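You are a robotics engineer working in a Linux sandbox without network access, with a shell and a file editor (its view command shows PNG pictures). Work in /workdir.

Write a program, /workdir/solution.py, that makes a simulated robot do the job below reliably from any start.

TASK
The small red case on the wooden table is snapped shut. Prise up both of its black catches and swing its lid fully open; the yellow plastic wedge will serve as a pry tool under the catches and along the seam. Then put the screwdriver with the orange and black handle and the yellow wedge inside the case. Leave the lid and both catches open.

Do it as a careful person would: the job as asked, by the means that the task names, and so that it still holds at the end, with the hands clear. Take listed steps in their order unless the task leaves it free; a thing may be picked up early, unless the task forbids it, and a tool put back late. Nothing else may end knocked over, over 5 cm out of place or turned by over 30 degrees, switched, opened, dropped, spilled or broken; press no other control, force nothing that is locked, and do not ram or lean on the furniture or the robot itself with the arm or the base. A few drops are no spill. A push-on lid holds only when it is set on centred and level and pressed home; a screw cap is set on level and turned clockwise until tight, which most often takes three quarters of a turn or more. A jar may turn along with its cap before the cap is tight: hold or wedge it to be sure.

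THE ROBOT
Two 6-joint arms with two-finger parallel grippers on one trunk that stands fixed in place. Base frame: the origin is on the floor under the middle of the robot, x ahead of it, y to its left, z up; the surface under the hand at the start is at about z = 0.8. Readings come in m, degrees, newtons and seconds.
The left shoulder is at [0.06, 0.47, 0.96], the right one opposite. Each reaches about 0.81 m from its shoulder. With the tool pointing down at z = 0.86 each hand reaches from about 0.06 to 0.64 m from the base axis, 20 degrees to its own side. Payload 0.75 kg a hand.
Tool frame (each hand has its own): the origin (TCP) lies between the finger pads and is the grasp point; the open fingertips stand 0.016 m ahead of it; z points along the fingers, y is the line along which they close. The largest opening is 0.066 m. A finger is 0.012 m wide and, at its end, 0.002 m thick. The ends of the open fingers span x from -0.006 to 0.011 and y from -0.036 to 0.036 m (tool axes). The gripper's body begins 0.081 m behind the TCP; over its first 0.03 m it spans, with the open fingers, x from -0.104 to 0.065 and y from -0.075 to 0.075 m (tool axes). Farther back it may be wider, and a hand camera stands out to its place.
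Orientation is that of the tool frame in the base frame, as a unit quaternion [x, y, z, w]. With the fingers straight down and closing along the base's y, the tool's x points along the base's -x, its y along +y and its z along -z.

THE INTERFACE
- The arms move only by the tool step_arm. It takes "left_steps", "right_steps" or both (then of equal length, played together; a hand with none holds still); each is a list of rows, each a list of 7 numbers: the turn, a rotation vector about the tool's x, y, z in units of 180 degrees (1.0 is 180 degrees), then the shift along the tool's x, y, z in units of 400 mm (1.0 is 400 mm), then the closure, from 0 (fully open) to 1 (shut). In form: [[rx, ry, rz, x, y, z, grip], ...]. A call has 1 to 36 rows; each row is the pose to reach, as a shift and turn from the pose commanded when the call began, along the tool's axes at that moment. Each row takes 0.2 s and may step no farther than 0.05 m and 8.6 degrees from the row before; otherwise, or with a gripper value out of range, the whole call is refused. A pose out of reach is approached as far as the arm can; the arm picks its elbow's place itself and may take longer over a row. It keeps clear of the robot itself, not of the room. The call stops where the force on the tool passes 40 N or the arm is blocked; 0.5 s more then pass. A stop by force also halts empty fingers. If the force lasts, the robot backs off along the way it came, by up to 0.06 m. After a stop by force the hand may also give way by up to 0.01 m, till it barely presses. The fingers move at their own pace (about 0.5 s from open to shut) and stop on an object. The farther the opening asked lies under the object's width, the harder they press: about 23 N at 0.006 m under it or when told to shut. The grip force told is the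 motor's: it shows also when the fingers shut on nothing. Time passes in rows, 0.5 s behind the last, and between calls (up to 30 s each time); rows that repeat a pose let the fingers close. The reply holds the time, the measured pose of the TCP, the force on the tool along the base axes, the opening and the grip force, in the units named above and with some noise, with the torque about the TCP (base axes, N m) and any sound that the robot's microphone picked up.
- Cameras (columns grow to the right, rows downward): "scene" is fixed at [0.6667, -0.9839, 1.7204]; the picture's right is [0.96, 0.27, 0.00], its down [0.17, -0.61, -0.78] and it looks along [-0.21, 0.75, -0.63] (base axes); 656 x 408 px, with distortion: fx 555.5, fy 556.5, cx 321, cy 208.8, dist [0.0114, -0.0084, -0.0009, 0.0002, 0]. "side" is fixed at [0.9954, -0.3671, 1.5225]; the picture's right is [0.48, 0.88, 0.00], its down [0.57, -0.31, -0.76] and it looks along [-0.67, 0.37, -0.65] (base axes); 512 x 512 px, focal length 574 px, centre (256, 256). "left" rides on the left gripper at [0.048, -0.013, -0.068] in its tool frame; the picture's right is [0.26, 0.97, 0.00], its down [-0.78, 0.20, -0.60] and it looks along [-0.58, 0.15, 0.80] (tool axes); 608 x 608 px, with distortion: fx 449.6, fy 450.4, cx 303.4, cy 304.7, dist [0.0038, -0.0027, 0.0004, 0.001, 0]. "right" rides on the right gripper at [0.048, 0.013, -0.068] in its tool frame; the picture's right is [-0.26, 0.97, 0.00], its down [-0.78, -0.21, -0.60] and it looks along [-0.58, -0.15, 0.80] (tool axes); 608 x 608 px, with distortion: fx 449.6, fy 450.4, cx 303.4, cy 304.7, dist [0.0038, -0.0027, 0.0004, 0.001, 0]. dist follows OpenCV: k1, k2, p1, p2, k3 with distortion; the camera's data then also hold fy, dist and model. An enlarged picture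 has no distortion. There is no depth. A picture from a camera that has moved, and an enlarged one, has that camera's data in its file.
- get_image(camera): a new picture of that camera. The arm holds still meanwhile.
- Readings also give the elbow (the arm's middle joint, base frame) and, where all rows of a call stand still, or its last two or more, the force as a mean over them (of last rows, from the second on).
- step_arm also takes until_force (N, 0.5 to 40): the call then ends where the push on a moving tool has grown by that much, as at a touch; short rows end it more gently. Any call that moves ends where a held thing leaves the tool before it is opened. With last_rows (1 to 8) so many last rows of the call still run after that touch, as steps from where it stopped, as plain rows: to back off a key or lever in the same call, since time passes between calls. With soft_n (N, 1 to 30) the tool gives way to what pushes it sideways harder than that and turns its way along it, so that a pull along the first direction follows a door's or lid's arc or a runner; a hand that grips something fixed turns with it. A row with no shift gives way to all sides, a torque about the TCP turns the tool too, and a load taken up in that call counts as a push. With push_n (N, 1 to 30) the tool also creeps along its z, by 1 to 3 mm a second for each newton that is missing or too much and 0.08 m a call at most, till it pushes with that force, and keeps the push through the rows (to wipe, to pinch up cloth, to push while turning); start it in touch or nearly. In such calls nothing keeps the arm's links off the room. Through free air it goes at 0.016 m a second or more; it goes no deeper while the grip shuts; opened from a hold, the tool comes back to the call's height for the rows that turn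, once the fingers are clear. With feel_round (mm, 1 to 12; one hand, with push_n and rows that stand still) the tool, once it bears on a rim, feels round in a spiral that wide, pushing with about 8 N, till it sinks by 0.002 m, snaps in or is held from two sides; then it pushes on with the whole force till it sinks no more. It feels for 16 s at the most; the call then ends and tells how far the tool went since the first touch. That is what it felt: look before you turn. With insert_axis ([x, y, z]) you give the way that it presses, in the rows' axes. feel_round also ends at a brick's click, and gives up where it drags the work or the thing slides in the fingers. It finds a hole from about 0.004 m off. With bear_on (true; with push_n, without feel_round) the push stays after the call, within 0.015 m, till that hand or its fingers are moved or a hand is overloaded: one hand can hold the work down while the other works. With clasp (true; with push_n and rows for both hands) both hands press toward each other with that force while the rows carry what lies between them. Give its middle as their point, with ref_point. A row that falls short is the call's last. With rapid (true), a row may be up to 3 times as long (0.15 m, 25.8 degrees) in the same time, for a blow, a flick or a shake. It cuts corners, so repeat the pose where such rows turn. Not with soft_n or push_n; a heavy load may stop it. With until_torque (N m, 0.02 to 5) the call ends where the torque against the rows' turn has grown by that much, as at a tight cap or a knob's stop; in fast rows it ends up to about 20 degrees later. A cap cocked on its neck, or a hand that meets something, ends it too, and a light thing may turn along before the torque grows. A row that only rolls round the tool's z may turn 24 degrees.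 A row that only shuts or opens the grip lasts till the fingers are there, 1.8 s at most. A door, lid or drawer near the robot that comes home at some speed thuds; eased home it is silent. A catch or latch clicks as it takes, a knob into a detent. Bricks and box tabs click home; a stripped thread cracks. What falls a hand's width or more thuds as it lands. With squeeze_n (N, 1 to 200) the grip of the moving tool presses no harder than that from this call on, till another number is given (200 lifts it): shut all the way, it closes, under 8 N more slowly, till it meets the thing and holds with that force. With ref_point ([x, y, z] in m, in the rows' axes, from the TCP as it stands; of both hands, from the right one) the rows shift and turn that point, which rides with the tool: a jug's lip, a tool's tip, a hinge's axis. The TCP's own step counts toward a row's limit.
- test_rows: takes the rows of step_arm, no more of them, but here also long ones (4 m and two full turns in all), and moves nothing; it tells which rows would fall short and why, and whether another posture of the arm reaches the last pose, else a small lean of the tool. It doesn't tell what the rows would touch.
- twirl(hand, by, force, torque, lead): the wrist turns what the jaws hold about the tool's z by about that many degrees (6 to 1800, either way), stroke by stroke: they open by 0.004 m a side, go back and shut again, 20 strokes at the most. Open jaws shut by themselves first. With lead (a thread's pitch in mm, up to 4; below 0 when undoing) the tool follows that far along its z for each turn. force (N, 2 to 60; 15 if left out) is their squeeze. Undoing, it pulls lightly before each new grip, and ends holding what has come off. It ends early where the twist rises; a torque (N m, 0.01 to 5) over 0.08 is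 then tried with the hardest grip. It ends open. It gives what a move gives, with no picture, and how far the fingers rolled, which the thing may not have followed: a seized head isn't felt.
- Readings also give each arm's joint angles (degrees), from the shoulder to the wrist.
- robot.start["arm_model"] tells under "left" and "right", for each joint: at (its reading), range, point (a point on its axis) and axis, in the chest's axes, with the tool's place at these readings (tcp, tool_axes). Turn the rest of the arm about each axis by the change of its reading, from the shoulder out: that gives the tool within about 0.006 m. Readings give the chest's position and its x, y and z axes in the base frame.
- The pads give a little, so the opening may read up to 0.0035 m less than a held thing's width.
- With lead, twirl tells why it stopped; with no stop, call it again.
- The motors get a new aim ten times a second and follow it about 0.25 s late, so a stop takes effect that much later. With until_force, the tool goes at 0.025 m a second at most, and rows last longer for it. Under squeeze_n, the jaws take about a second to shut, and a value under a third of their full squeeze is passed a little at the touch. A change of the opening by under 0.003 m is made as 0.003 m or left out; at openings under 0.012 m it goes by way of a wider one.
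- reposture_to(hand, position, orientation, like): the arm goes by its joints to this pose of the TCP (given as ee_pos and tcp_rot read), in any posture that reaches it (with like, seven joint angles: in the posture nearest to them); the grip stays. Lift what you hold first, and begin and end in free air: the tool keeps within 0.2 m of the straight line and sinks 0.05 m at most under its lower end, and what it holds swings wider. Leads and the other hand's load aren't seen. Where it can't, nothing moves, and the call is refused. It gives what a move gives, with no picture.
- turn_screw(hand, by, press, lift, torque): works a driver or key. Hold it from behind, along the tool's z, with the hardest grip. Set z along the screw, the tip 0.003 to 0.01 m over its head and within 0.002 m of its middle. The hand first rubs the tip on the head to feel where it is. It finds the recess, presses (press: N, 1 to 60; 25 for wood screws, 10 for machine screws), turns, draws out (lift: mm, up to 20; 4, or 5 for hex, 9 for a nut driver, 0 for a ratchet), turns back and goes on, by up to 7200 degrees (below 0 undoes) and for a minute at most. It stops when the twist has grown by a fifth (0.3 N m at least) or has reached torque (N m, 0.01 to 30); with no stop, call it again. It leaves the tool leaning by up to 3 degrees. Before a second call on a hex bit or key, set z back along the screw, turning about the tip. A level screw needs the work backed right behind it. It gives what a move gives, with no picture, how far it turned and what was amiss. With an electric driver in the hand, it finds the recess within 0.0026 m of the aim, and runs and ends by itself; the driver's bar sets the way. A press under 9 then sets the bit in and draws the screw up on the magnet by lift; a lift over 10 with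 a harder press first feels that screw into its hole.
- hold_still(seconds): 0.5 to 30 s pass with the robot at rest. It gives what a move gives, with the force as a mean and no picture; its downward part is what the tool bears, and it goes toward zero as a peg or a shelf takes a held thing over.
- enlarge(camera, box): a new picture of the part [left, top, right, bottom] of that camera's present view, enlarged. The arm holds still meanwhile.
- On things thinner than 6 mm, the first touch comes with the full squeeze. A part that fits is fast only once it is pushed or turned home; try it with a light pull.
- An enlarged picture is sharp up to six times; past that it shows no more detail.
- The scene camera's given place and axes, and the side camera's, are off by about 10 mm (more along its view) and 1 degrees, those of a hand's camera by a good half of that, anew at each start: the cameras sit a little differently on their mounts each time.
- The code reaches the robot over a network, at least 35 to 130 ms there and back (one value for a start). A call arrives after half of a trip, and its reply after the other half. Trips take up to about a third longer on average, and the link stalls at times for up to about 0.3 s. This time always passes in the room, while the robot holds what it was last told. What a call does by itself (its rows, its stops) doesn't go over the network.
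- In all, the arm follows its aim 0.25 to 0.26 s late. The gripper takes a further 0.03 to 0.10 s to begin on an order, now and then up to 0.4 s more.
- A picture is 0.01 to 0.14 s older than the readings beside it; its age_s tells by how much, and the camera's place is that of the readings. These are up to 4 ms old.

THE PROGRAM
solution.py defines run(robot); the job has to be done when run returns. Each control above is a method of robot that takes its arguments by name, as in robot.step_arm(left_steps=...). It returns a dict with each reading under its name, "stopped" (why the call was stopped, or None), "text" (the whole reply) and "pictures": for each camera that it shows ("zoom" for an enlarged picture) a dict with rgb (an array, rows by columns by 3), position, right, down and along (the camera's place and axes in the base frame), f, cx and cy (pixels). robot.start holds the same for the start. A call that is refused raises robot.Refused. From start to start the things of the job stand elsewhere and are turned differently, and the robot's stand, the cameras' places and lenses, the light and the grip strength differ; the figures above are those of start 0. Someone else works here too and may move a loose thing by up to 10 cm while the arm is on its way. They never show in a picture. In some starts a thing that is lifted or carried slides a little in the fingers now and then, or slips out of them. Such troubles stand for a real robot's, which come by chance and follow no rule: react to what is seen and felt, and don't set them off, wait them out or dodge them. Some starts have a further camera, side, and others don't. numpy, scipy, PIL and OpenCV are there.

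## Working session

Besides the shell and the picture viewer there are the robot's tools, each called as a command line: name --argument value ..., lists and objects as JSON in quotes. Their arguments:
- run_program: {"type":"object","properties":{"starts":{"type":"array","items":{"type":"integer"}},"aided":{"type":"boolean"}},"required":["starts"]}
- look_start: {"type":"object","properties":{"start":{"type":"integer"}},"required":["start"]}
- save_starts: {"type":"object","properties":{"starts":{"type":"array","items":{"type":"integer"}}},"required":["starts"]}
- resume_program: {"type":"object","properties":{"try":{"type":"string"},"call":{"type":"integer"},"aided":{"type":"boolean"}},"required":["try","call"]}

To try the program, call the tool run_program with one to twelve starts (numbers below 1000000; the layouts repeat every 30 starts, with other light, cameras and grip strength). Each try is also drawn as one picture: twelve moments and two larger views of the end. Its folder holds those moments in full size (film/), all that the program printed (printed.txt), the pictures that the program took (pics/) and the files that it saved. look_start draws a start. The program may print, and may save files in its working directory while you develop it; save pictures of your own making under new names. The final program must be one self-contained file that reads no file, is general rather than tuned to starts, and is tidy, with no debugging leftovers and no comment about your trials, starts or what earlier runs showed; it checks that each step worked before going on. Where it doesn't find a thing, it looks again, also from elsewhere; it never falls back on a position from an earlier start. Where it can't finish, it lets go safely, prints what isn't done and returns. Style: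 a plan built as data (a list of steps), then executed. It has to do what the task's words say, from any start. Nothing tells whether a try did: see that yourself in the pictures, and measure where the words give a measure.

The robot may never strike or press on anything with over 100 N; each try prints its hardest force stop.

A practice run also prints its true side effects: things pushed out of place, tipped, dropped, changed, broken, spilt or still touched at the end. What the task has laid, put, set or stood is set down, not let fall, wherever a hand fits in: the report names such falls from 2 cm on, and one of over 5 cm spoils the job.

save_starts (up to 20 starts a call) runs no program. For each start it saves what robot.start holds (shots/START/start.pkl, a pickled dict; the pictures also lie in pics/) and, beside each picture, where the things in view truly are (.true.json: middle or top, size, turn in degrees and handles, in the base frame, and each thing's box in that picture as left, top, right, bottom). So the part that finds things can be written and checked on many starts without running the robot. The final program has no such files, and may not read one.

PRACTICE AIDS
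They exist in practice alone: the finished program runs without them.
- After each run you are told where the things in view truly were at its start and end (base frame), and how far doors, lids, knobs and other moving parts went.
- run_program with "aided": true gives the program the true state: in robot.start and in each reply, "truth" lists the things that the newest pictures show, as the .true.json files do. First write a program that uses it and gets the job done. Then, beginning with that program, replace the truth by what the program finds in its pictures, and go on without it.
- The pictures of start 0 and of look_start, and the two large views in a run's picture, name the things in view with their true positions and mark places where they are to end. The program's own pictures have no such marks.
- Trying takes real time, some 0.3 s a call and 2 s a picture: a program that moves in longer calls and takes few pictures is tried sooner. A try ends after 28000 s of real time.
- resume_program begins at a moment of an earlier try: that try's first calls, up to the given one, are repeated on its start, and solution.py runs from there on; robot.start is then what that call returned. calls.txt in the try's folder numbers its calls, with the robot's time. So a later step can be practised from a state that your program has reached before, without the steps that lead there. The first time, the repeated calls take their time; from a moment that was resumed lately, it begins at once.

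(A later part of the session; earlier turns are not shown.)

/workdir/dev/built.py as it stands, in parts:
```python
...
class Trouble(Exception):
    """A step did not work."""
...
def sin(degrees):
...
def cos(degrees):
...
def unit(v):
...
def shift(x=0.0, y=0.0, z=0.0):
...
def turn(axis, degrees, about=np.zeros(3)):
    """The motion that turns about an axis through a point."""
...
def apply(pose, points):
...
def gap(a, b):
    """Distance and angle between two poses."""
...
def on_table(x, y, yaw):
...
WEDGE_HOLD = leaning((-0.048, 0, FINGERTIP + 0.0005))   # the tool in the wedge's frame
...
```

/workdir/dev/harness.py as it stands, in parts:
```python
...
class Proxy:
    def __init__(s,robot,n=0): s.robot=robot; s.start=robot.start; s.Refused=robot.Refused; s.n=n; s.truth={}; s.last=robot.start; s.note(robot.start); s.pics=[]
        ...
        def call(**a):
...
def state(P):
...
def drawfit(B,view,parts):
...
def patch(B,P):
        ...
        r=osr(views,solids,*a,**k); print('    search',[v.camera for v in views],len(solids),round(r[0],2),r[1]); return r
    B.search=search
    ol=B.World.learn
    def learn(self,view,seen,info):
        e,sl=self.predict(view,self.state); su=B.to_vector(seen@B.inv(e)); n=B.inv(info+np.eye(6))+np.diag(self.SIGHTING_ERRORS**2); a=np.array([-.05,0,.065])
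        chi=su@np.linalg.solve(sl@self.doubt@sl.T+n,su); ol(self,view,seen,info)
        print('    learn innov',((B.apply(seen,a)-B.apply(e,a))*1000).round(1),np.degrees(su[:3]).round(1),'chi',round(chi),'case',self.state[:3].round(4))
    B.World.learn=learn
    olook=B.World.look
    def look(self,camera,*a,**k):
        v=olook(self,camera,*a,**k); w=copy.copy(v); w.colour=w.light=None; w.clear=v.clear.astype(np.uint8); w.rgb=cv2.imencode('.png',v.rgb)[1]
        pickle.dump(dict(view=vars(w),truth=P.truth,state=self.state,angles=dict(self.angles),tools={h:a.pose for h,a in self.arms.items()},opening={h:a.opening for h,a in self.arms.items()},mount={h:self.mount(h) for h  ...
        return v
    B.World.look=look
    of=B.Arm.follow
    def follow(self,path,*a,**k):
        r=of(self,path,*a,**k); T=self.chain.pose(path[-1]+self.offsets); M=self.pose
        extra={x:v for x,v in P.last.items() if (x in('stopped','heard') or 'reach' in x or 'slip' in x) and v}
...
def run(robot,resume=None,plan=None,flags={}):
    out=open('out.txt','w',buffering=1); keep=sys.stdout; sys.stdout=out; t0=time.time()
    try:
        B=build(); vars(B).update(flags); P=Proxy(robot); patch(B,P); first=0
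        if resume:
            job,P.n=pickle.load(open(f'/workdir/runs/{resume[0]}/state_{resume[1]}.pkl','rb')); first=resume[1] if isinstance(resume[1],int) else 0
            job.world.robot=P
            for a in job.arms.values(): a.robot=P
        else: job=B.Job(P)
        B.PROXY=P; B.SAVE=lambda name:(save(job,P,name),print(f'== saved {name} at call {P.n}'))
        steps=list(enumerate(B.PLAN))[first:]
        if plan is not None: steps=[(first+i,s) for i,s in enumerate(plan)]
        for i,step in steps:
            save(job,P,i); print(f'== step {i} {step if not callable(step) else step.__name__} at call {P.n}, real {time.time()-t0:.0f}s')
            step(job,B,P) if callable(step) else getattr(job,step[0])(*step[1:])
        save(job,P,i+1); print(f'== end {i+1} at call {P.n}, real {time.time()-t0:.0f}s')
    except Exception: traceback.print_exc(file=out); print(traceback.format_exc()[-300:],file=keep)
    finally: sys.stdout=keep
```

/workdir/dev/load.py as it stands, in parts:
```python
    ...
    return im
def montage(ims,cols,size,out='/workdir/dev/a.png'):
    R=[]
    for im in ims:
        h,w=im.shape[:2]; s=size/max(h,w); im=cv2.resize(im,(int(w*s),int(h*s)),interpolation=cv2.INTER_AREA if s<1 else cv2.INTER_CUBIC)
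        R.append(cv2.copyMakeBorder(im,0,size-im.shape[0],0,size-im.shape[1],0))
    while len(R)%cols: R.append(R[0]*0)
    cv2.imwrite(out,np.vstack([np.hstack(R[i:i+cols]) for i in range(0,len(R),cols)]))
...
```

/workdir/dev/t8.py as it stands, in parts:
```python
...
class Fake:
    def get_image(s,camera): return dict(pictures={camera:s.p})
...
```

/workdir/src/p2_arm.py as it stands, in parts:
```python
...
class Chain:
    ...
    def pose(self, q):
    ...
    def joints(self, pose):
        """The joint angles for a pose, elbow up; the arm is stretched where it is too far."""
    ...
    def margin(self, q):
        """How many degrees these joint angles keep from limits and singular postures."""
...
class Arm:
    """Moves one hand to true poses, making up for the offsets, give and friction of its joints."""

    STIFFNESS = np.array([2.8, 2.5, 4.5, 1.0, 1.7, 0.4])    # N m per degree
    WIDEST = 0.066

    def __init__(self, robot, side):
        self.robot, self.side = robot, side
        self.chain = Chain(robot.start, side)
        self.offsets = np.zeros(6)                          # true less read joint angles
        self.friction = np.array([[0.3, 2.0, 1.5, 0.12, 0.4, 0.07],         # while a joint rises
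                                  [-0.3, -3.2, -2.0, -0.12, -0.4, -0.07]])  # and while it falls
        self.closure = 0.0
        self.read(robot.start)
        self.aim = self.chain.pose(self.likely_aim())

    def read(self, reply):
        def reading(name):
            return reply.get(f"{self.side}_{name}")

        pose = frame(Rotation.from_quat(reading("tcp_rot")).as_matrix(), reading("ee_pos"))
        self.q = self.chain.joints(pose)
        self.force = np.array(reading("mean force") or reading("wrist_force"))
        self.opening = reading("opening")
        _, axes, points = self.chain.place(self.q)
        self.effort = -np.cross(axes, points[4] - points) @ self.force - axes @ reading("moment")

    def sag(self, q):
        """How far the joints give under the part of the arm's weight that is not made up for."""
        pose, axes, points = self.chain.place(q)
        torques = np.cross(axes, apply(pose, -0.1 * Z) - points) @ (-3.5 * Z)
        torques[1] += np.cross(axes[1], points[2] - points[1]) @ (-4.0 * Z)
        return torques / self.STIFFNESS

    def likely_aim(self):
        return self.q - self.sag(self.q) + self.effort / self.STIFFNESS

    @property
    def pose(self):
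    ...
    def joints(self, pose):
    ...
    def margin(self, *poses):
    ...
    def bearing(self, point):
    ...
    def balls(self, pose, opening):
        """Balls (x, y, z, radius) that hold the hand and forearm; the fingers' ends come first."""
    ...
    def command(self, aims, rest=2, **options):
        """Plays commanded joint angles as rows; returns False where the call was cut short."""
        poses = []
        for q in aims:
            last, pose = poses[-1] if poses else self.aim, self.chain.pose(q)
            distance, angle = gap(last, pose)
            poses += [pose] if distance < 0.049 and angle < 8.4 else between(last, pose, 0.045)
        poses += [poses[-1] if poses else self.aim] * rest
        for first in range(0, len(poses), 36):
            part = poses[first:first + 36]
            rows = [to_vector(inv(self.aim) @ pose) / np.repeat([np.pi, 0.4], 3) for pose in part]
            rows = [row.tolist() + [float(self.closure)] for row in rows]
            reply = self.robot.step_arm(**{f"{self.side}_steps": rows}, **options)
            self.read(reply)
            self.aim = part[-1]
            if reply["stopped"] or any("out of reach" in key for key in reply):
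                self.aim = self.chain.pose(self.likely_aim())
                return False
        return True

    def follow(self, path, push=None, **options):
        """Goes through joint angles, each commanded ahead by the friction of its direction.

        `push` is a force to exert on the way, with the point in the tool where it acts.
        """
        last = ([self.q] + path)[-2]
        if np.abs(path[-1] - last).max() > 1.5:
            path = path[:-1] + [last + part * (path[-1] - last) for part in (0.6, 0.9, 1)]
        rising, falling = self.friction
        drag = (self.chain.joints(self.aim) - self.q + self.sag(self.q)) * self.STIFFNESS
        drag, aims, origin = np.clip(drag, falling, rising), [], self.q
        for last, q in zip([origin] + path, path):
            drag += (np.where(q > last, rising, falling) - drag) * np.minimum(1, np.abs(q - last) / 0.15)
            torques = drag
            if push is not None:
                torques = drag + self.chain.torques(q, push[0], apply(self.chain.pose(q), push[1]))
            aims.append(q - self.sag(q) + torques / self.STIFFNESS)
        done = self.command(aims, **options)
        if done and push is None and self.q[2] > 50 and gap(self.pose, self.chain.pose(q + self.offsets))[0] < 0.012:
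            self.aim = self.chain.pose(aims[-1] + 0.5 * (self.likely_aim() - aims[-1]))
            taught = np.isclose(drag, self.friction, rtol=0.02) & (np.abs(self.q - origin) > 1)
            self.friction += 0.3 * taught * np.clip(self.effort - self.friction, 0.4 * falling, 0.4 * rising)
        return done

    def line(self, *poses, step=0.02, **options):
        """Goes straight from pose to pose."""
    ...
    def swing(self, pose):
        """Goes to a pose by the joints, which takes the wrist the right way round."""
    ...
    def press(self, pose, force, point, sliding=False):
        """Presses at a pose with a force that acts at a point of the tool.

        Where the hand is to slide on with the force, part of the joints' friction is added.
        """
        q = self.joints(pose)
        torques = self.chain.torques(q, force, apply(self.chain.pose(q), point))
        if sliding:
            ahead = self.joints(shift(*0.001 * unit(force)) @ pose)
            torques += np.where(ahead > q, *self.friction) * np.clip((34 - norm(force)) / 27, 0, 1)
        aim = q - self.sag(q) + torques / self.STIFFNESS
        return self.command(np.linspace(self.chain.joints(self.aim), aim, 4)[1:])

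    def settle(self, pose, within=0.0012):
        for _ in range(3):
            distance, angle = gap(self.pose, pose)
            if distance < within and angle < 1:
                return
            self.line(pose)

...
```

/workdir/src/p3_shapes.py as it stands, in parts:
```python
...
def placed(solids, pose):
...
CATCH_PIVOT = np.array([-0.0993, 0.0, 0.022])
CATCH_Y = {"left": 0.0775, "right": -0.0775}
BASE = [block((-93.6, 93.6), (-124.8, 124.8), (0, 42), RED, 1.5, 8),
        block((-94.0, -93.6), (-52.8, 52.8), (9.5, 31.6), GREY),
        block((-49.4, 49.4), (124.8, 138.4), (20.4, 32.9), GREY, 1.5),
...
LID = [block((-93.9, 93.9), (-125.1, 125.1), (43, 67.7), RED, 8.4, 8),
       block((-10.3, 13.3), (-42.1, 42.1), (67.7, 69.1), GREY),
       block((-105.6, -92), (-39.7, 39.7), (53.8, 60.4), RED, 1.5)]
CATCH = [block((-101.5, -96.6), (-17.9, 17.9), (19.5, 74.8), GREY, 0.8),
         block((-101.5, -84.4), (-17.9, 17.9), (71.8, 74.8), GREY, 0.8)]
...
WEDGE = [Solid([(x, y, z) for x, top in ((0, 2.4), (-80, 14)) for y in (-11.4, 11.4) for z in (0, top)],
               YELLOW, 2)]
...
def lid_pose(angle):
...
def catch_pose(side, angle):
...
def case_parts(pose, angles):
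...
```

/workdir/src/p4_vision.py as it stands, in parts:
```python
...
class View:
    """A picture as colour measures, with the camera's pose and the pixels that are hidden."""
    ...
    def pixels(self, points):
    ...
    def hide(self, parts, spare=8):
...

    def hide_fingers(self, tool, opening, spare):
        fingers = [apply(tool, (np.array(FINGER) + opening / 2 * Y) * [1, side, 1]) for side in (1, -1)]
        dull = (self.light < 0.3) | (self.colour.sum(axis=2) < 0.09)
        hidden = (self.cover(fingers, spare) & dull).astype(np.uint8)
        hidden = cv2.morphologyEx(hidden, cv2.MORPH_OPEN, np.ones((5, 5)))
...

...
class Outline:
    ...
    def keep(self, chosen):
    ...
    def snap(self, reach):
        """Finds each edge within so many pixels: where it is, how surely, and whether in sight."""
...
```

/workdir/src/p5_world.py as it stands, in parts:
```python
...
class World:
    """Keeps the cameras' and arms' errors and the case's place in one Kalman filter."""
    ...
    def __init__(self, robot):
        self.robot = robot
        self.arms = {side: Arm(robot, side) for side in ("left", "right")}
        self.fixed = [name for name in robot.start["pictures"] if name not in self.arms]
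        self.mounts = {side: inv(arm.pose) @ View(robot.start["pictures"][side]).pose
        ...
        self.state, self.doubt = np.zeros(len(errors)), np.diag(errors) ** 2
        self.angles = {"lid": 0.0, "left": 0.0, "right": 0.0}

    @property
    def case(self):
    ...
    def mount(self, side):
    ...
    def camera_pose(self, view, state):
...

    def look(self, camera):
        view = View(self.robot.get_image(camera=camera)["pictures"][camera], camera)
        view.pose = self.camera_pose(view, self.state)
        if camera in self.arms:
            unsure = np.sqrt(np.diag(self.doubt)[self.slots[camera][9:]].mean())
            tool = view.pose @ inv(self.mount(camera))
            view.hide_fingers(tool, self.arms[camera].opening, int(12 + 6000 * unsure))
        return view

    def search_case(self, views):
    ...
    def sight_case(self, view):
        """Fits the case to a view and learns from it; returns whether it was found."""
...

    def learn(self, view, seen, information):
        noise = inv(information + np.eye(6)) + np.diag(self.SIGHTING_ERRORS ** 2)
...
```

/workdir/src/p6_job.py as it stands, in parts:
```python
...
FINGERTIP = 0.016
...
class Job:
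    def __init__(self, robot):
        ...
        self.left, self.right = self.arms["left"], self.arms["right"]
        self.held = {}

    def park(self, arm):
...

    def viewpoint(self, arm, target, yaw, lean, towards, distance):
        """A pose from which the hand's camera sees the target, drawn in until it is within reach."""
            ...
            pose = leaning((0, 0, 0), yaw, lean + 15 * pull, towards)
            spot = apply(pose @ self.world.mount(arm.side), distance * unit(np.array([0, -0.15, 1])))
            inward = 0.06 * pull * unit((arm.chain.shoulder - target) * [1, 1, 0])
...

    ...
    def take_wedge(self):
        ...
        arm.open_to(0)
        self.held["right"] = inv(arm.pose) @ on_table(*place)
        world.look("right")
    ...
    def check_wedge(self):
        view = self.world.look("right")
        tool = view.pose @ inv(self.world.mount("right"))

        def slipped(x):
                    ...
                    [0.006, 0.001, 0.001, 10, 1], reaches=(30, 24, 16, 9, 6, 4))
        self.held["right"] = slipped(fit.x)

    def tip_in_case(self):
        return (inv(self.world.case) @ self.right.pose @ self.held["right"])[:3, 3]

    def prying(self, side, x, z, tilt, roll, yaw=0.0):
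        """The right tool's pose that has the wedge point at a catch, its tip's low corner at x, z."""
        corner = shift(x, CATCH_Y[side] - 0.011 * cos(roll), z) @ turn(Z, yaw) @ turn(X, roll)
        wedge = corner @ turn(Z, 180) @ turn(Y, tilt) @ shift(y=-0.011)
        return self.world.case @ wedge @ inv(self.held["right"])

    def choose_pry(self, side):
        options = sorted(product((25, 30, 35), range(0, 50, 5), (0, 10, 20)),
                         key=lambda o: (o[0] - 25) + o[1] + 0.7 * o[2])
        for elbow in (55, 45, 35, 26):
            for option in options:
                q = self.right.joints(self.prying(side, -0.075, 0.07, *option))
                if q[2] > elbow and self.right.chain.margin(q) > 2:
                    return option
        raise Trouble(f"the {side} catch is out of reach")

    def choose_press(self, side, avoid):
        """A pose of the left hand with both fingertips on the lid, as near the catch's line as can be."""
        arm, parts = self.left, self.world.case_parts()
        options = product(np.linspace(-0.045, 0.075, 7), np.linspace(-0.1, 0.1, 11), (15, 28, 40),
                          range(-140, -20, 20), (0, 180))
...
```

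```bash
cd /workdir; python - <<'E'
s=open('src/p2_arm.py').read()
s=s.replace('''    STIFFNESS = np.array([2.8, 2.5, 4.5, 1.0, 1.7, 0.4])    # N m per degree
''','''    STIFFNESS = np.array([2.8, 2.5, 4.5, 1.0, 1.7, 0.4])    # N m of friction per degree of lag
    FIRMER = np.array([1.0, 1.55, 1.55, 1.2, 1.2, 1.0])     # how much stiffer against a load
''')
s=s.replace('''    def __init__(self, robot, side):
        self.robot, self.side = robot, side
''','''    def __init__(self, robot, side, both):
        self.robot, self.side, self.both = robot, side, both
''')
s=s.replace('''        self.read(robot.start)
        self.aim = self.chain.pose(self.likely_aim())
''','''        self.start_over(robot.start)
''')
s=s.replace('''        self.force = np.array(reading("mean force") or reading("wrist_force"))
''','''        steady = None if reply.get("stopped") else reading("mean force")
        self.force = np.array(steady or reading("wrist_force"))
''')
s=s.replace('''    def sag(self, q):''','''    def start_over(self, reply):
        self.read(reply)
        self.aim = self.chain.pose(self.likely_aim())

    def sag(self, q):''')
s=s.replace('''            self.read(reply)
            self.aim = part[-1]
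            if reply["stopped"] or any("out of reach" in key for key in reply):
                self.aim = self.chain.pose(self.likely_aim())
                return False
''','''            self.aim = part[-1]
            for arm in self.both.values():
                arm.start_over(reply) if reply["stopped"] else arm.read(reply)
            if reply["stopped"] or any("out of reach" in key for key in reply):
                self.start_over(reply)
                return False
''')
s=s.replace('''            torques = drag
            if push is not None:
                torques = drag + self.chain.torques(q, push[0], apply(self.chain.pose(q), push[1]))
            aims.append(q - self.sag(q) + torques / self.STIFFNESS)
''','''            aims.append(self.aim_for(q, drag, push))
''')
s=s.replace('''    def likely_aim(self):
        return self.q - self.sag(self.q) + self.effort / self.STIFFNESS
''','''    def aim_for(self, q, drag, push=None):
        """What to command so as to be at q, against friction and with a force at a point of the tool."""
        if push is not None:
            drag = drag + self.chain.torques(q, push[0], apply(self.chain.pose(q), push[1])) / self.FIRMER
        return q - self.sag(q) + drag / self.STIFFNESS

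    def likely_aim(self):
        return self.aim_for(self.q, self.effort)
''')
s=s.replace('''        """Goes through joint angles, each commanded ahead by the friction of its direction.

        `push` is a force to exert on the way, with the point in the tool where it acts.
        """''','''        """Goes through joint angles, each commanded ahead by the friction of its direction."""''')
a=s.index('        q = self.joints(pose)\n        torques = self.chain.torques(q, force'); b=s.index('    def settle')
s=s[:a]+'''        q, ahead = self.joints(pose), self.joints(shift(*0.001 * unit(force)) @ pose)
        drag = sliding * np.where(ahead > q, *self.friction) * np.clip((34 - norm(force)) / 27, 0, 1)
        aim = self.aim_for(q, drag, (force, point))
        return self.command(np.linspace(self.chain.joints(self.aim), aim, 4)[1:])

'''+s[b:]
open('src/p2_arm.py','w').write(s)
s=open('src/p5_world.py').read()
s=s.replace('''        self.arms = {side: Arm(robot, side) for side in ("left", "right")}
''','''        self.arms = {}
        self.arms.update({side: Arm(robot, side, self.arms) for side in ("left", "right")})
''')
open('src/p5_world.py','w').write(s)
s=open('dev/harness.py').read()
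s=s.replace("for a in job.arms.values(): a.robot=P","for a in job.arms.values(): a.robot=P; a.both=job.arms")
open('dev/harness.py','w').write(s)
E
cat > solution.py <<'E'
import sys; sys.path.insert(0,'/workdir/dev')
import harness, pickle, numpy as np
def brace(job,B,pull):
    L=job.left; b=L.bearing(job.press[:3,3])+90
    return L.press(job.press,pull*np.array([B.cos(b),B.sin(b),0])-22*B.Z,.016*B.Z)
def ready(job,B,P,side):
    R,L,W=job.right,job.left,job.world; sh=B.shift
    job.check_wedge()
    o=job.o=job.choose_pry(side); T=job.prying(side,-.075,.07,*o); print(o)
    hover=job.prying(side,-.06,.095,*o)
    R.swing(sh(z=.06)@hover); R.line(hover); W.sight_case(W.look('right')); job.check_wedge()
    avoid=np.vstack([R.balls(p,.022) for p in (T,hover,sh(-.03,.02,0)@T)])
    press=job.press=job.choose_press(side,avoid); print('press',B.inv(W.case)@press@sh(z=.016))
    L.swing(sh(0,.04,.07)@press); L.line(sh(z=.015)@press); L.line(sh(z=-.003)@press,step=.005)
    job.press=L.pose
    brace(job,B,0); brace(job,B,4); W.look('side')
def pry(job,B,P,side):
    R,L,W=job.right,job.left,job.world; sh=B.shift; o=job.o
    W.sight_case(W.look('right'))
    tip=job.held['right'][:3,3]; axis=(job.prying(side,0,0,*o)@job.held['right'])[:3,0]
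    R.line(job.prying(side,-.07,.075,*o),step=.008); print('tip',job.tip_in_case()*1000); W.look('right')
    R.line(job.prying(side,-.078,.068,*o),job.prying(side,-.087,.0675,*o),step=.004,push=(2*axis,tip)); print('tip',job.tip_in_case()*1000); W.look('right')
    at=R.pose
    for f in(6,9,12,15,18,21,24,27,30):
        if f>12: brace(job,B,f*.5-2)
        ok=R.press(at,f*axis,tip,sliding=True); print(f,'tip',job.tip_in_case()*1000,'left',(L.pose[:3,3]-job.press[:3,3])*1000); W.look('right')
        if not ok or job.tip_in_case()[0]<-.104: break
    job.check_wedge(); W.look('side')
def run(robot): harness.run(robot,resume=('013_start6',4),plan=[lambda *a:ready(*a,'right'),lambda *a:pry(*a,'right')])
E
```

```text
(no output)
```

resume_program --try "013_start6" --call 46 --aided true

```text
start 6: the program ran to its end; ended at 142 s after 31 calls; force stops 0; side effects: wedge is still touched; bits case lid is still touched; bits case right catch does not stay where it was left; picture: runs/016_start6/film.png
truly, at the start (base frame, m): bit case left catch middle [0.37, 0.086, 0.852], turned to -0.0 degrees (shut 0.0, open 80.0); bit case right catch middle [0.37, -0.069, 0.852], turned to -0.0 degrees (shut 0.0, open 80.0); bit case lid middle [0.47, 0.008, 0.856], turned to -0.0 degrees (shut 0.0, open 105.0); cross screwdriver middle [0.327, 0.207, 0.815], turned -16.0 degrees; tile wedge middle [0.327, -0.179, 0.807], turned 116.0 degrees; bit case middle [0.47, 0.008, 0.821], turned -90.0 degrees
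truly, at the end (base frame, m): bit case left catch middle [0.37, 0.086, 0.852], turned to -0.0 degrees (shut 0.0, open 80.0); bit case right catch middle [0.358, -0.069, 0.849], turned to 24.4 degrees (shut 0.0, open 80.0); bit case lid middle [0.47, 0.008, 0.856], turned to -0.0 degrees (shut 0.0, open 105.0); cross screwdriver middle [0.327, 0.207, 0.815], turned -16.0 degrees; tile wedge middle [0.389, -0.058, 0.883], turned 1.0 degrees; bit case middle [0.47, 0.008, 0.821], turned -90.0 degrees
truly, parts that move: bit case left catch turns from 0 (shut) to 80 (open) degrees: -0 at the start, -0 to -0 on the way, -0 at the end; bit case right catch turns from 0 (shut) to 80 (open) degrees: -0 at the start, -0 to 24.4 on the way, 24.4 at the end; bit case lid turns from 0 (shut) to 105 (open) degrees: -0 at the start, -0 to -0 on the way, -0 at the end
```

```bash
cd /workdir; d=$(ls -d runs/* | tail -1); sed -n '/l n4/,$p' $d/out.txt | cut -c1-260
```

```text
  [54] t120 l n4 to [ 0.485 -0.022  0.9  ] err [2.  0.4 1. ] dq [-0.2  0.1 -0.3  0.1 -0.  -0.3] F [-22.  19.  -1.] op66.1 L0 R0 lid0 case[0.47, 0.008] -90.0 
  [55] t122 l n4 to [ 0.485 -0.022  0.882] err [0.7 0.6 0.1] dq [-0.1 -0.1  0.2  0.2 -0.1 -0.3] F [-0.  1.  5.] op66.1 L0 R0 lid0 case[0.47, 0.008] -90.0 
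  [56] t124 l press [  0.   0. -22.] off [ 0.2  0.2 -0.3] FL [ 6. -3. 22.] FR [-4. -5.  1.] op65.9 L0 R0 lid0 case[0.47, 0.008] -90.0 
  [57] t126 l press [  3.    2.6 -22. ] off [ 0.4  0.3 -0.3] FL [ 11. -12.  24.] FR [-5. -6.  1.] op65.9 L0 R0 lid0 case[0.47, 0.008] -90.0 
== step 5 <lambda> at call 58, real 42s
    fit#4 sight_case right@59 found 71 share 0.89 x [-0.     0.004  0.003 -0.    -0.001  0.001]
    learn innov [ 0.3 -1.   0.9] [-0.   0.2  0.2] chi 2 case [ 0.468  0.008 -0.085]
  [60] t128 r n3 to [ 0.437 -0.07   0.913] err [0.4 0.7 0.3] dq [-0.   0.2 -0.4  0.1  0.2  0.3] F [2. 2. 5.] op20.9 L0 R0 lid0 case[0.47, 0.008] -90.0 
tip [-69.741 -76.467  75.268]
  [62] t130 r n6 to [ 0.42  -0.07   0.905] err [-0.1  0.1 -4.8] dq [-0.1  0.6 -0.2  0.4 -0.  -0.2] F [15. 19. -3.] op20.9 L0 R0.0 lid0 case[0.47, 0.008] -90.0 
tip [-87.553 -77.418  63.046]
  [64] t132 r press [-5.4  0.  -2.5] off [-0.4  0.  -0.1] FL [ 4. -8. 23.] FR [ 9.  5. -4.] op20.9 L0 R0.1 lid0 case[0.47, 0.008] -90.0 
6 tip [-87.951 -77.449  62.945] left [ 0.367  0.278 -0.311]
  [66] t133 r press [-8.2  0.  -3.8] off [-0.6  0.2 -0.1] FL [ 3. -8. 23.] FR [ 9.  2. -3.] op20.9 L0 R0.2 lid0 case[0.47, 0.008] -90.0 
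9 tip [-88.228 -77.162  63.021] left [ 0.267  0.278 -0.212]
  [68] t135 r press [-10.9   0.   -5.1] off [-0.9  0.2 -0.2] FL [ 3. -6. 22.] FR [20. 12.  3.] op20.9 L0 R0.3 lid0 case[0.47, 0.008] -90.0 
12 tip [-88.603 -77.073  62.996] left [ 0.267  0.278 -0.212]
  [70] t137 l press [  4.2   3.6 -22. ] off [ 0.3  0.3 -0.2] FL [ 2. -7. 22.] FR [18. 10.  3.] op65.9 L0 R0.4 lid0 case[0.47, 0.008] -90.0 
  [71] t138 r press [-13.6   0.   -6.3] off [-1.9  0.1 -0.3] FL [ 1. -5. 23.] FR [11. -3.  0.] op20.9 L0 R1.0 lid0 case[0.47, 0.008] -90.0 
15 tip [-89.599 -77.173  62.895] left [ 0.171  0.272 -0.209]
  [73] t140 l press [  5.3   4.6 -22. ] off [ 0.2  0.4 -0.2] FL [-21.   9.  18.] FR [4. 2. 1.] op65.9 L0 R11.6 lid0 case[0.47, 0.008] -90.0 
  [74] t142 r press [-16.3   0.   -7.6] off [-24.1  11.6  -5.3] FL [-20.   7.  19.] FR [2. 0. 3.] op20.9 L0 R24.2 lid0 case[0.47, 0.008] -90.0 
18 tip [-113.202  -66.327   59.403] left [ 0.268  0.376 -0.215]
    fit#5 check_wedge right@76 found 38 share 0.62 x [-0.002  0.     0.001 -2.797 -0.737]
== end 6 at call 77, real 90s
```

```bash
cd /workdir
cat > dev/vw.py <<'E'
import sys,pickle,cv2,numpy as np,glob
# usage: vw.py run cols size call... : montage of saved views
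run,cols,size=sys.argv[1],int(sys.argv[2]),int(sys.argv[3]); R=[]
for c in sys.argv[4:]:
    for f in sorted(glob.glob(f'/workdir/runs/{run}*/views/{int(c):03d}_*.pkl')):
        im=cv2.imdecode(pickle.load(open(f,'rb'))['view']['rgb'],1)[:,:,::-1]; h,w=im.shape[:2]; s=size/max(h,w)
        im=cv2.resize(im,(int(w*s),int(h*s)),interpolation=cv2.INTER_AREA if s<1 else cv2.INTER_CUBIC); cv2.putText(im,f.split('/')[-1][:-4],(4,14),0,.5,(0,255,0),1)
        R.append(cv2.copyMakeBorder(im,0,size-im.shape[0],0,size-im.shape[1],0))
while len(R)%cols: R.append(R[0]*0)
cv2.imwrite('/workdir/dev/a.png',np.vstack([np.hstack(R[i:i+cols]) for i in range(0,len(R),cols)]))
E
python dev/vw.py 016 3 420 51 61 63 72 75 77
```

```text
(no output)
```

View /workdir/dev/a.png

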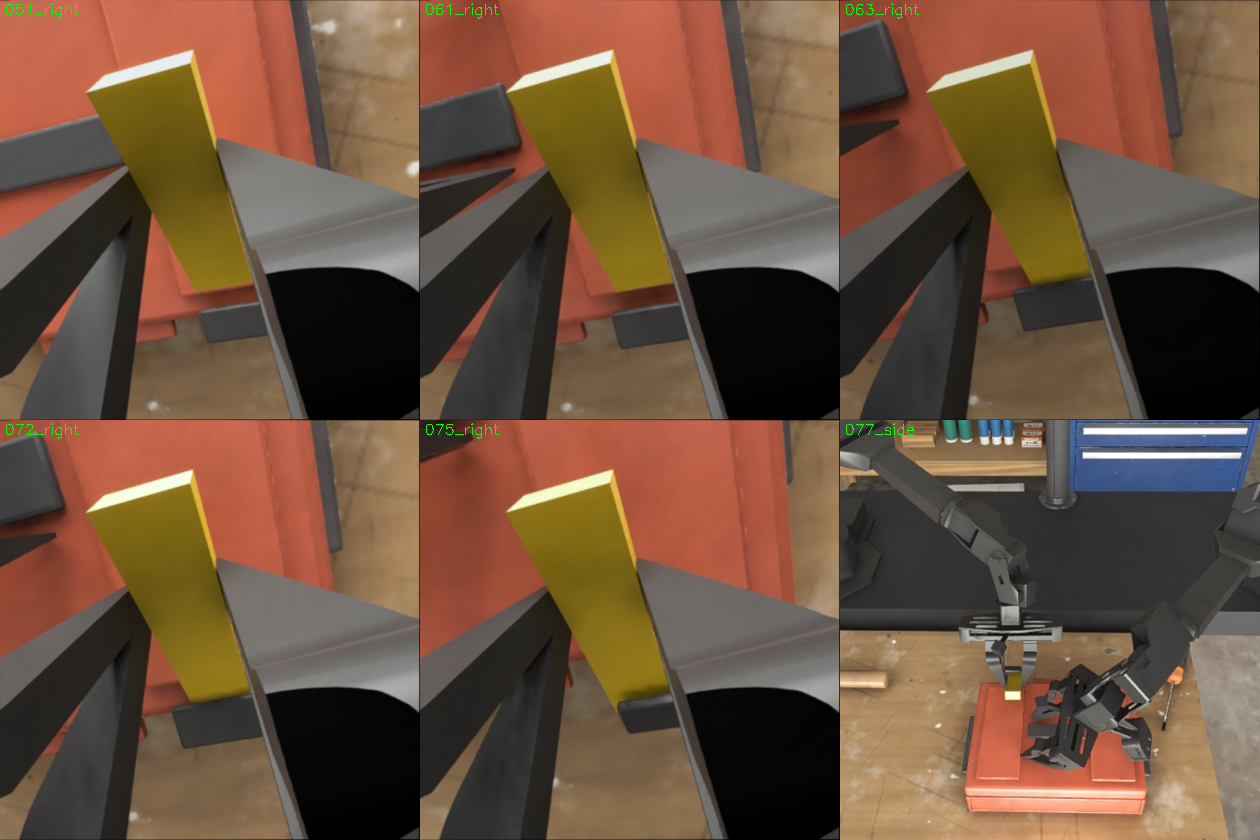

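```bash
cd /workdir; cat > dev/t13.py <<'E'
from load import *
for f in sorted(glob.glob('runs/013_start6/views/04[2-6]*right*'))+sorted(glob.glob('runs/016_start6/views/*right*')):
    d=pickle.load(open(f,'rb')); t=d['truth']['tile wedge']
    est=d['tools']['right']@inv(WEDGE_HOLD)
    print(f[-13:],(apply(est,[-.04,0,.007])-t['centre'])*1000,t['centre'])
print(t)
print(d['truth']['bit case right catch']); print(d['truth']['bit case lid']); print(d['truth']['bit case'])
E
python dev/t13.py; grep -E "^  \[(3[6-9]|4[0-5])\]" runs/013_start6/out.txt | cut -c1-200
```

```text
042_right.pkl [0.01  0.081 0.591] [0.327, -0.179, 0.807]
044_right.pkl [0.71  0.082 0.591] [0.326, -0.179, 0.807]
046_right.pkl [-0.625  0.518  0.4  ] [0.326, -0.179, 0.907]
047_right.pkl [-0.625  0.518  0.4  ] [0.326, -0.179, 0.907]
051_right.pkl [ 1.859 -0.439  0.935] [0.439, -0.069, 0.919]
052_right.pkl [ 1.685 -0.354  1.981] [0.439, -0.069, 0.918]
059_right.pkl [ 1.397 -0.251  0.799] [0.438, -0.069, 0.915]
061_right.pkl [ 1.253 -0.07   1.122] [0.432, -0.069, 0.9]
063_right.pkl [1.65  0.317 0.623] [0.414, -0.07, 0.888]
065_right.pkl [1.253 0.329 0.521] [0.414, -0.07, 0.888]
067_right.pkl [2.026 0.54  1.527] [0.413, -0.07, 0.887]
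069_right.pkl [1.701 0.551 1.434] [0.413, -0.07, 0.887]
072_right.pkl [1.705 0.452 1.333] [0.412, -0.07, 0.887]
075_right.pkl [ 2.088 -0.083  0.456] [0.389, -0.058, 0.883]
076_right.pkl [ 2.088 -0.083  0.456] [0.389, -0.058, 0.883]
{'name': 'tile wedge', 'centre': [0.389, -0.058, 0.883], 'size': [0.08, 0.022, 0.014], 'yaw': 1.0, 'tilt': 20, 'foot_top_z': [0.863, 0.903]}
{'name': 'bit case right catch', 'centre': [0.358, -0.069, 0.85], 'handles': [[0.349, -0.069, 0.866]], 'moves': 'turns', 'axis': [0.0, -1.0, 0.0], 'pivot': [0.369, -0.069, 0.822], 'now': 24.3, 'shut_open': [0.0, 80.0]}
{'name': 'bit case lid', 'centre': [0.469, 0.008, 0.856], 'handles': [[0.375, 0.008, 0.854]], 'moves': 'turns', 'axis': [0.0, 1.0, 0.0], 'pivot': [0.568, 0.008, 0.843], 'now': -0.0, 'shut_open': [0.0, 105.0]}
{'name': 'bit case', 'centre': [0.47, 0.008, 0.821], 'size': [0.278, 0.19, 0.042], 'yaw': -90.0, 'tilt': 0, 'foot_top_z': [0.8, 0.842]}
  [37] t92 r n13 to [ 0.323 -0.172  0.906] err [-0.6  0.5 -1.2] dq [ 0.   0.2  0.   0.2 -0.1 -0.1] F [-10. -10.   1.] op40.0 L0 R0 lid0 case[0.47, 0.008] -90.0 
  [38] t94 r n3 to [ 0.323 -0.172  0.856] err [ 0.9 -0.5  0.3] dq [-0.2  0.  -0.1  0.1  0.1 -0.1] F [1. 3. 6.] op40.0 L0 R0 lid0 case[0.47, 0.008] -90.0 
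  [40] t96 r n3 to [ 0.323 -0.172  0.831] err [ 0.7 -0.3  0.6] dq [-0.1  0.1 -0.3 -0.1  0.4 -0.2] F [2. 2. 6.] op40.0 L0 R0 lid0 case[0.47, 0.008] -90.0 
  [41] t98 r n4 to [ 0.323 -0.172  0.816] err [0.3 0.6 0.6] dq [ 0.1 -0.  -0.1 -0.2  0.1 -0.1] F [ 4.  4. 10.] op39.2 L0 R0 lid0 case[0.47, 0.008] -90.0 
  [45] t102 r n5 to [ 0.323 -0.172  0.916] err [-1.3  1.   0.4] dq [ 0.2 -0.2  0.2  0.  -0.3  0.3] F [ -0.  -0. -10.] op20.9 L0 R0 lid0 case[0.47, 0.008] -90.0 
```

```bash
cd /workdir; python - <<'E'
s=open('src/p4_vision.py').read()
s=s.replace('''    def hide_fingers(self''','''    def hide_balls(self, balls):
        depths = apply(inv(self.pose), balls[:, :3])[:, 2]
        for centre, radius, depth in zip(self.pixels(balls[:, :3]), balls[:, 3], depths):
            if depth > radius:
                cv2.circle(self.clear, centre.astype(int).tolist(), int(self.lens[0, 0] * radius / depth) + 4, 0, -1)

    def hide_fingers(self''')
open('src/p4_vision.py','w').write(s)

s=open('src/p5_world.py').read()
s=s.replace('''        self.angles = {"lid": 0.0, "left": 0.0, "right": 0.0}
''','''        self.angles = {"lid": 0.0, "left": 0.0, "right": 0.0}
        self.held = {}                                      # hand: the thing's solids, its pose in the tool
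''')
s=s.replace('''    def look(self, camera):
        view = View(self.robot.get_image(camera=camera)["pictures"][camera], camera)
        view.pose = self.camera_pose(view, self.state)
        if camera in self.arms:
            unsure = np.sqrt(np.diag(self.doubt)[self.slots[camera][9:]].mean())
            tool = view.pose @ inv(self.mount(camera))
            view.hide_fingers(tool, self.arms[camera].opening, int(12 + 6000 * unsure))
        return view
''','''    def look(self, camera, hide_held=True):
        reply = self.robot.get_image(camera=camera)
        view = View(reply["pictures"][camera], camera)
        view.pose = self.camera_pose(view, self.state)
        for side, arm in self.arms.items():
            if side == camera:
                unsure = np.sqrt(np.diag(self.doubt)[self.slots[camera][9:]].mean())
                tool = view.pose @ inv(self.mount(camera))
                view.hide_fingers(tool, arm.opening, int(12 + 6000 * unsure))
                if side in self.held and hide_held:
                    view.hide(placed(self.held[side][0], tool @ self.held[side][1]), 14)
            else:
                view.hide_balls(arm.balls(arm.pose, arm.opening))
        return view
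''')
s=s.replace('''    def learn(self, view''','''    def read_angle(self, views, part):
        """Finds how far the lid or a catch stands open; returns how well that fits the views."""
        own = LID if part == "lid" else CATCH
        scores = {}
        for angle in np.linspace(0, WIDE_OPEN[part], 33):
            parts = self.case_parts(**{part: angle})
            moved = self.case @ (lid_pose(angle) if part == "lid" else catch_pose(part, angle))
            mine = [i for i, (solid, pose) in enumerate(parts) if solid in own and np.allclose(pose, moved)]
            found = seen = 0
            for outline in (Outline(view, parts) for view in views):
                outline.keep(np.isin(outline.owner, mine))
                if len(outline.at):
                    _, sure, visible = outline.snap(4)
                    found, seen = found + sure.sum(), seen + visible.sum()
            scores[angle] = found / (seen + 8)
        self.angles[part] = max(scores, key=scores.get)
        self.scores = scores
        return scores[self.angles[part]]

    def learn(self, view''')
open('src/p5_world.py','w').write(s)

s=open('src/p3_shapes.py').read()
s=s.replace('''CATCH_Y = {"left": 0.0775, "right": -0.0775}
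''','''CATCH_Y = {"left": 0.0775, "right": -0.0775}
WIDE_OPEN = {"left": 80, "right": 80, "lid": 105}
''')
open('src/p3_shapes.py','w').write(s)

s=open('src/p6_job.py').read()
s=s.replace("        self.held = {}\n","        self.held = self.world.held\n")
s=s.replace("def viewpoint(self, arm, target, yaw, lean, towards, distance):","def viewpoint(self, arm, target, yaw, lean, towards, distance, at=(0, -0.15)):")
s=s.replace("distance * unit(np.array([0, -0.15, 1]))","distance * unit(np.r_[at, 1])")
s=s.replace('self.held["right"] = inv(arm.pose) @ on_table(*place)','self.held["right"] = WEDGE, inv(arm.pose) @ on_table(*place)')
s=s.replace('''        view = self.world.look("right")
        tool = view.pose''','''        view = self.world.look("right", hide_held=False)
        tool = view.pose''')
s=s.replace('self.held["right"] = slipped(fit.x)','self.held["right"] = WEDGE, slipped(fit.x)')
a=s.index('    def tip_in_case'); b=s.index('    def choose_press')
s=s[:a]+'''    def tip_in_case(self):
        return (inv(self.world.case) @ self.right.pose @ self.held["right"][1])[:3, 3]

    def prying(self, side, way, angle, back=0.0, up=0.0):
        """The right tool's pose with a corner of the wedge's tip under the hook of a catch at an angle."""
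        tilt, roll, yaw = way
        tilt, roll = max(tilt, 15 + 0.375 * angle), roll * (1 - angle / 160)
        place = apply(catch_pose(side, angle), [-0.088 - 0.006 * min(1, angle / 20), 0, 0.068 - angle * 5e-5])
        corner = shift(*place + [back, -0.011 * cos(roll), up]) @ turn(Z, yaw) @ turn(X, roll)
        wedge = corner @ turn(Z, 180) @ turn(Y, tilt) @ shift(y=-0.011)
        return self.world.case @ wedge @ inv(self.held["right"][1])

    def choose_pry(self, side):
        """The wedge's tilt, roll and yaw: as square to the catch as the arm's reach allows."""
        ways = sorted(product((25, 30, 35), range(0, 50, 5), (0, 10, 20)),
                      key=lambda way: way[0] + way[1] + 0.7 * way[2])
        for elbow, way in product((55, 45, 35, 26), ways):
            poses = [self.prying(side, way, angle, 0.012) for angle in (0, 40, 80)]
            if self.right.joints(poses[0])[2] > elbow and self.right.margin(*poses) > 2:
                return way
        raise Trouble(f"the {side} catch is out of reach")

'''+s[b:]
a=s.index('\n\nPLAN = ')
s=s[:a]+'''
    def hold_case(self, pose):
        arm = self.left
        arm.closure = 0
        arm.swing(shift(0, 0.04, 0.07) @ pose)
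        arm.line(shift(z=0.015) @ pose)
        arm.line(shift(z=-0.003) @ pose, step=0.005)
        self.hold = arm.pose
        self.brace(4)

    def brace(self, pull):
        """Presses the case down, and sideways against the wedge's pull, where the arm is softest."""
        sideways = turn(Z, self.left.bearing(self.hold[:3, 3]))[:3, 1]
        return self.left.press(self.hold, pull * sideways - 22 * Z, FINGERTIP * Z)

    def release_case(self):
        self.left.press(self.hold, -0.1 * Z, FINGERTIP * Z)
        self.left.line(shift(z=0.03) @ self.hold, shift(-0.02, 0.06, 0.08) @ self.hold)
        self.park(self.left)

    def snap_catch(self, side, way):
        """Pushes the tip under the hook, harder and harder until the catch gives."""
        arm, tip = self.right, self.held["right"][1][:3, 3]
        along = -apply(turn(Z, self.world.state[2]) @ turn(Y, 5 - way[0]), X)
        arm.line(self.prying(side, way, 0, 0.01, 0.001), self.prying(side, way, 0, 0, 0.001),
                 step=0.004, push=(2 * along, tip))
        start, first = arm.pose, self.tip_in_case()
        for force in range(6, 33, 3):
            if force > 12 and not self.brace(force / 2 - 2):
                return False
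            if not arm.press(start, force * along, tip, sliding=True):
                return False
            slid = gap(self.left.pose, self.hold)[0]
            if slid > 0.012:
                return False
            if first[0] - self.tip_in_case()[0] > 0.008 + 1.5 * slid:
                return True
        return False

    def fold_catch(self, side, way, angle):
        arc = [self.prying(side, way, a) for a in np.arange(angle, WIDE_OPEN[side] + 9, 4)]
        self.right.line(*arc, step=0.01, rest=5)

    def look_at_catch(self, side):
        arm, world = self.right, self.world
        target = apply(world.case, [-0.115, CATCH_Y[side], 0.05])
        arm.swing(self.viewpoint(arm, target, 180, 35, arm.bearing(target) / 2, 0.2, (0.3, -0.4)))
        view = world.look("right")
        world.sight_case(view)
        return world.read_angle([view], side)

    def open_catch(self, side):
        arm, world = self.right, self.world
        self.look_at_catch(side)
        for _ in range(4):
            self.check_wedge()
            way, angle = self.choose_pry(side), world.angles[side]
            poses = [self.prying(side, way, 0, 0.03, 0.025)] + [self.prying(side, way, a) for a in (0, 20, 50, 80)]
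            arm.line(shift(z=0.03) @ poses[0], poses[0])
            self.hold_case(self.choose_press(side, np.vstack([arm.balls(p, 0.022) for p in poses])))
            world.sight_case(world.look("right"))
            arm.line(self.prying(side, way, 0, 0.018, 0.007), step=0.008)
            if angle > 10 or self.snap_catch(side, way):
                self.fold_catch(side, way, max(angle - 10, 20))
                arm.line(self.prying(side, way, 75, 0.008, 0.012), self.prying(side, way, 70, 0.01, 0.06))
            else:
                arm.line(self.prying(side, way, 0, 0.02, 0.008), poses[0])
            self.release_case()
            self.look_at_catch(side)
            if world.angles[side] > 68:
                return
        raise Trouble(f"the {side} catch would not open")


PLAN = [("survey",), ("calibrate", "left"), ("calibrate", "right"), ("take_wedge",),
        ("open_catch", "right"), ("open_catch", "left")]
'''
open('src/p6_job.py','w').write(s)
s=open('dev/harness.py').read()
s=s.replace("    olook=B.World.look\n","""    ora=B.World.read_angle
    def read_angle(self,views,part):
        r=ora(self,views,part); print('    angle',part,self.angles[part],round(r,2),state(P),'|',' '.join(f'{v*100:.0f}' for v in self.scores.values())); cnt[0]+=1
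        cv2.imwrite(f'fits/{cnt[0]:03d}.jpg',drawfit(B,views[0],self.case_parts())); return r
    B.World.read_angle=read_angle
    olook=B.World.look
""")
s=s.replace("            job.world.robot=P\n","            job.world.robot=P\n            if not hasattr(job.world,'held'): job.held=job.world.held={'right':(B.WEDGE,B.inv(B.WEDGE_HOLD))}\n            for k,(so,T) in job.held.items(): job.held[k]=(B.WEDGE if len(so)==1 else B.SCREWDRIVER,T)\n")
open('dev/harness.py','w').write(s)
E
cat > solution.py <<'E'
import sys; sys.path.insert(0,'/workdir/dev')
import harness
def run(robot): harness.run(robot,resume=('013_start6',4))
E
python -c "
import sys; sys.path.insert(0,'dev')
from load import *"
```

```text
(no output)
```

resume_program --try "013_start6" --call 46 --aided true

```text
start 6: the program ran to its end; ended at 208 s after 48 calls; force stops 0; side effects: wedge is still touched; picture: runs/017_start6/film.png
truly, at the start (base frame, m): bit case left catch middle [0.37, 0.086, 0.852], turned to -0.0 degrees (shut 0.0, open 80.0); bit case right catch middle [0.37, -0.069, 0.852], turned to -0.0 degrees (shut 0.0, open 80.0); bit case lid middle [0.47, 0.008, 0.856], turned to -0.0 degrees (shut 0.0, open 105.0); cross screwdriver middle [0.327, 0.207, 0.815], turned -16.0 degrees; tile wedge middle [0.327, -0.179, 0.807], turned 116.0 degrees; bit case middle [0.47, 0.008, 0.821], turned -90.0 degrees
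truly, at the end (base frame, m): bit case left catch middle [0.34, 0.087, 0.828], turned to 80.0 degrees (shut 0.0, open 80.0); bit case right catch middle [0.339, -0.068, 0.828], turned to 80.0 degrees (shut 0.0, open 80.0); bit case lid middle [0.469, 0.009, 0.856], turned to -0.0 degrees (shut 0.0, open 105.0); cross screwdriver middle [0.327, 0.207, 0.815], turned -16.0 degrees; tile wedge middle [0.3, 0.105, 0.964], turned -6.0 degrees; bit case middle [0.469, 0.009, 0.821], turned -90.0 degrees
truly, parts that move: bit case left catch turns from 0 (shut) to 80 (open) degrees: -0 at the start, -0 to 80 on the way, 80 at the end; bit case right catch turns from 0 (shut) to 80 (open) degrees: -0 at the start, -0 to 80 on the way, 80 at the end; bit case lid turns from 0 (shut) to 105 (open) degrees: -0 at the start, -0 to -0 on the way, -0 at the end
```

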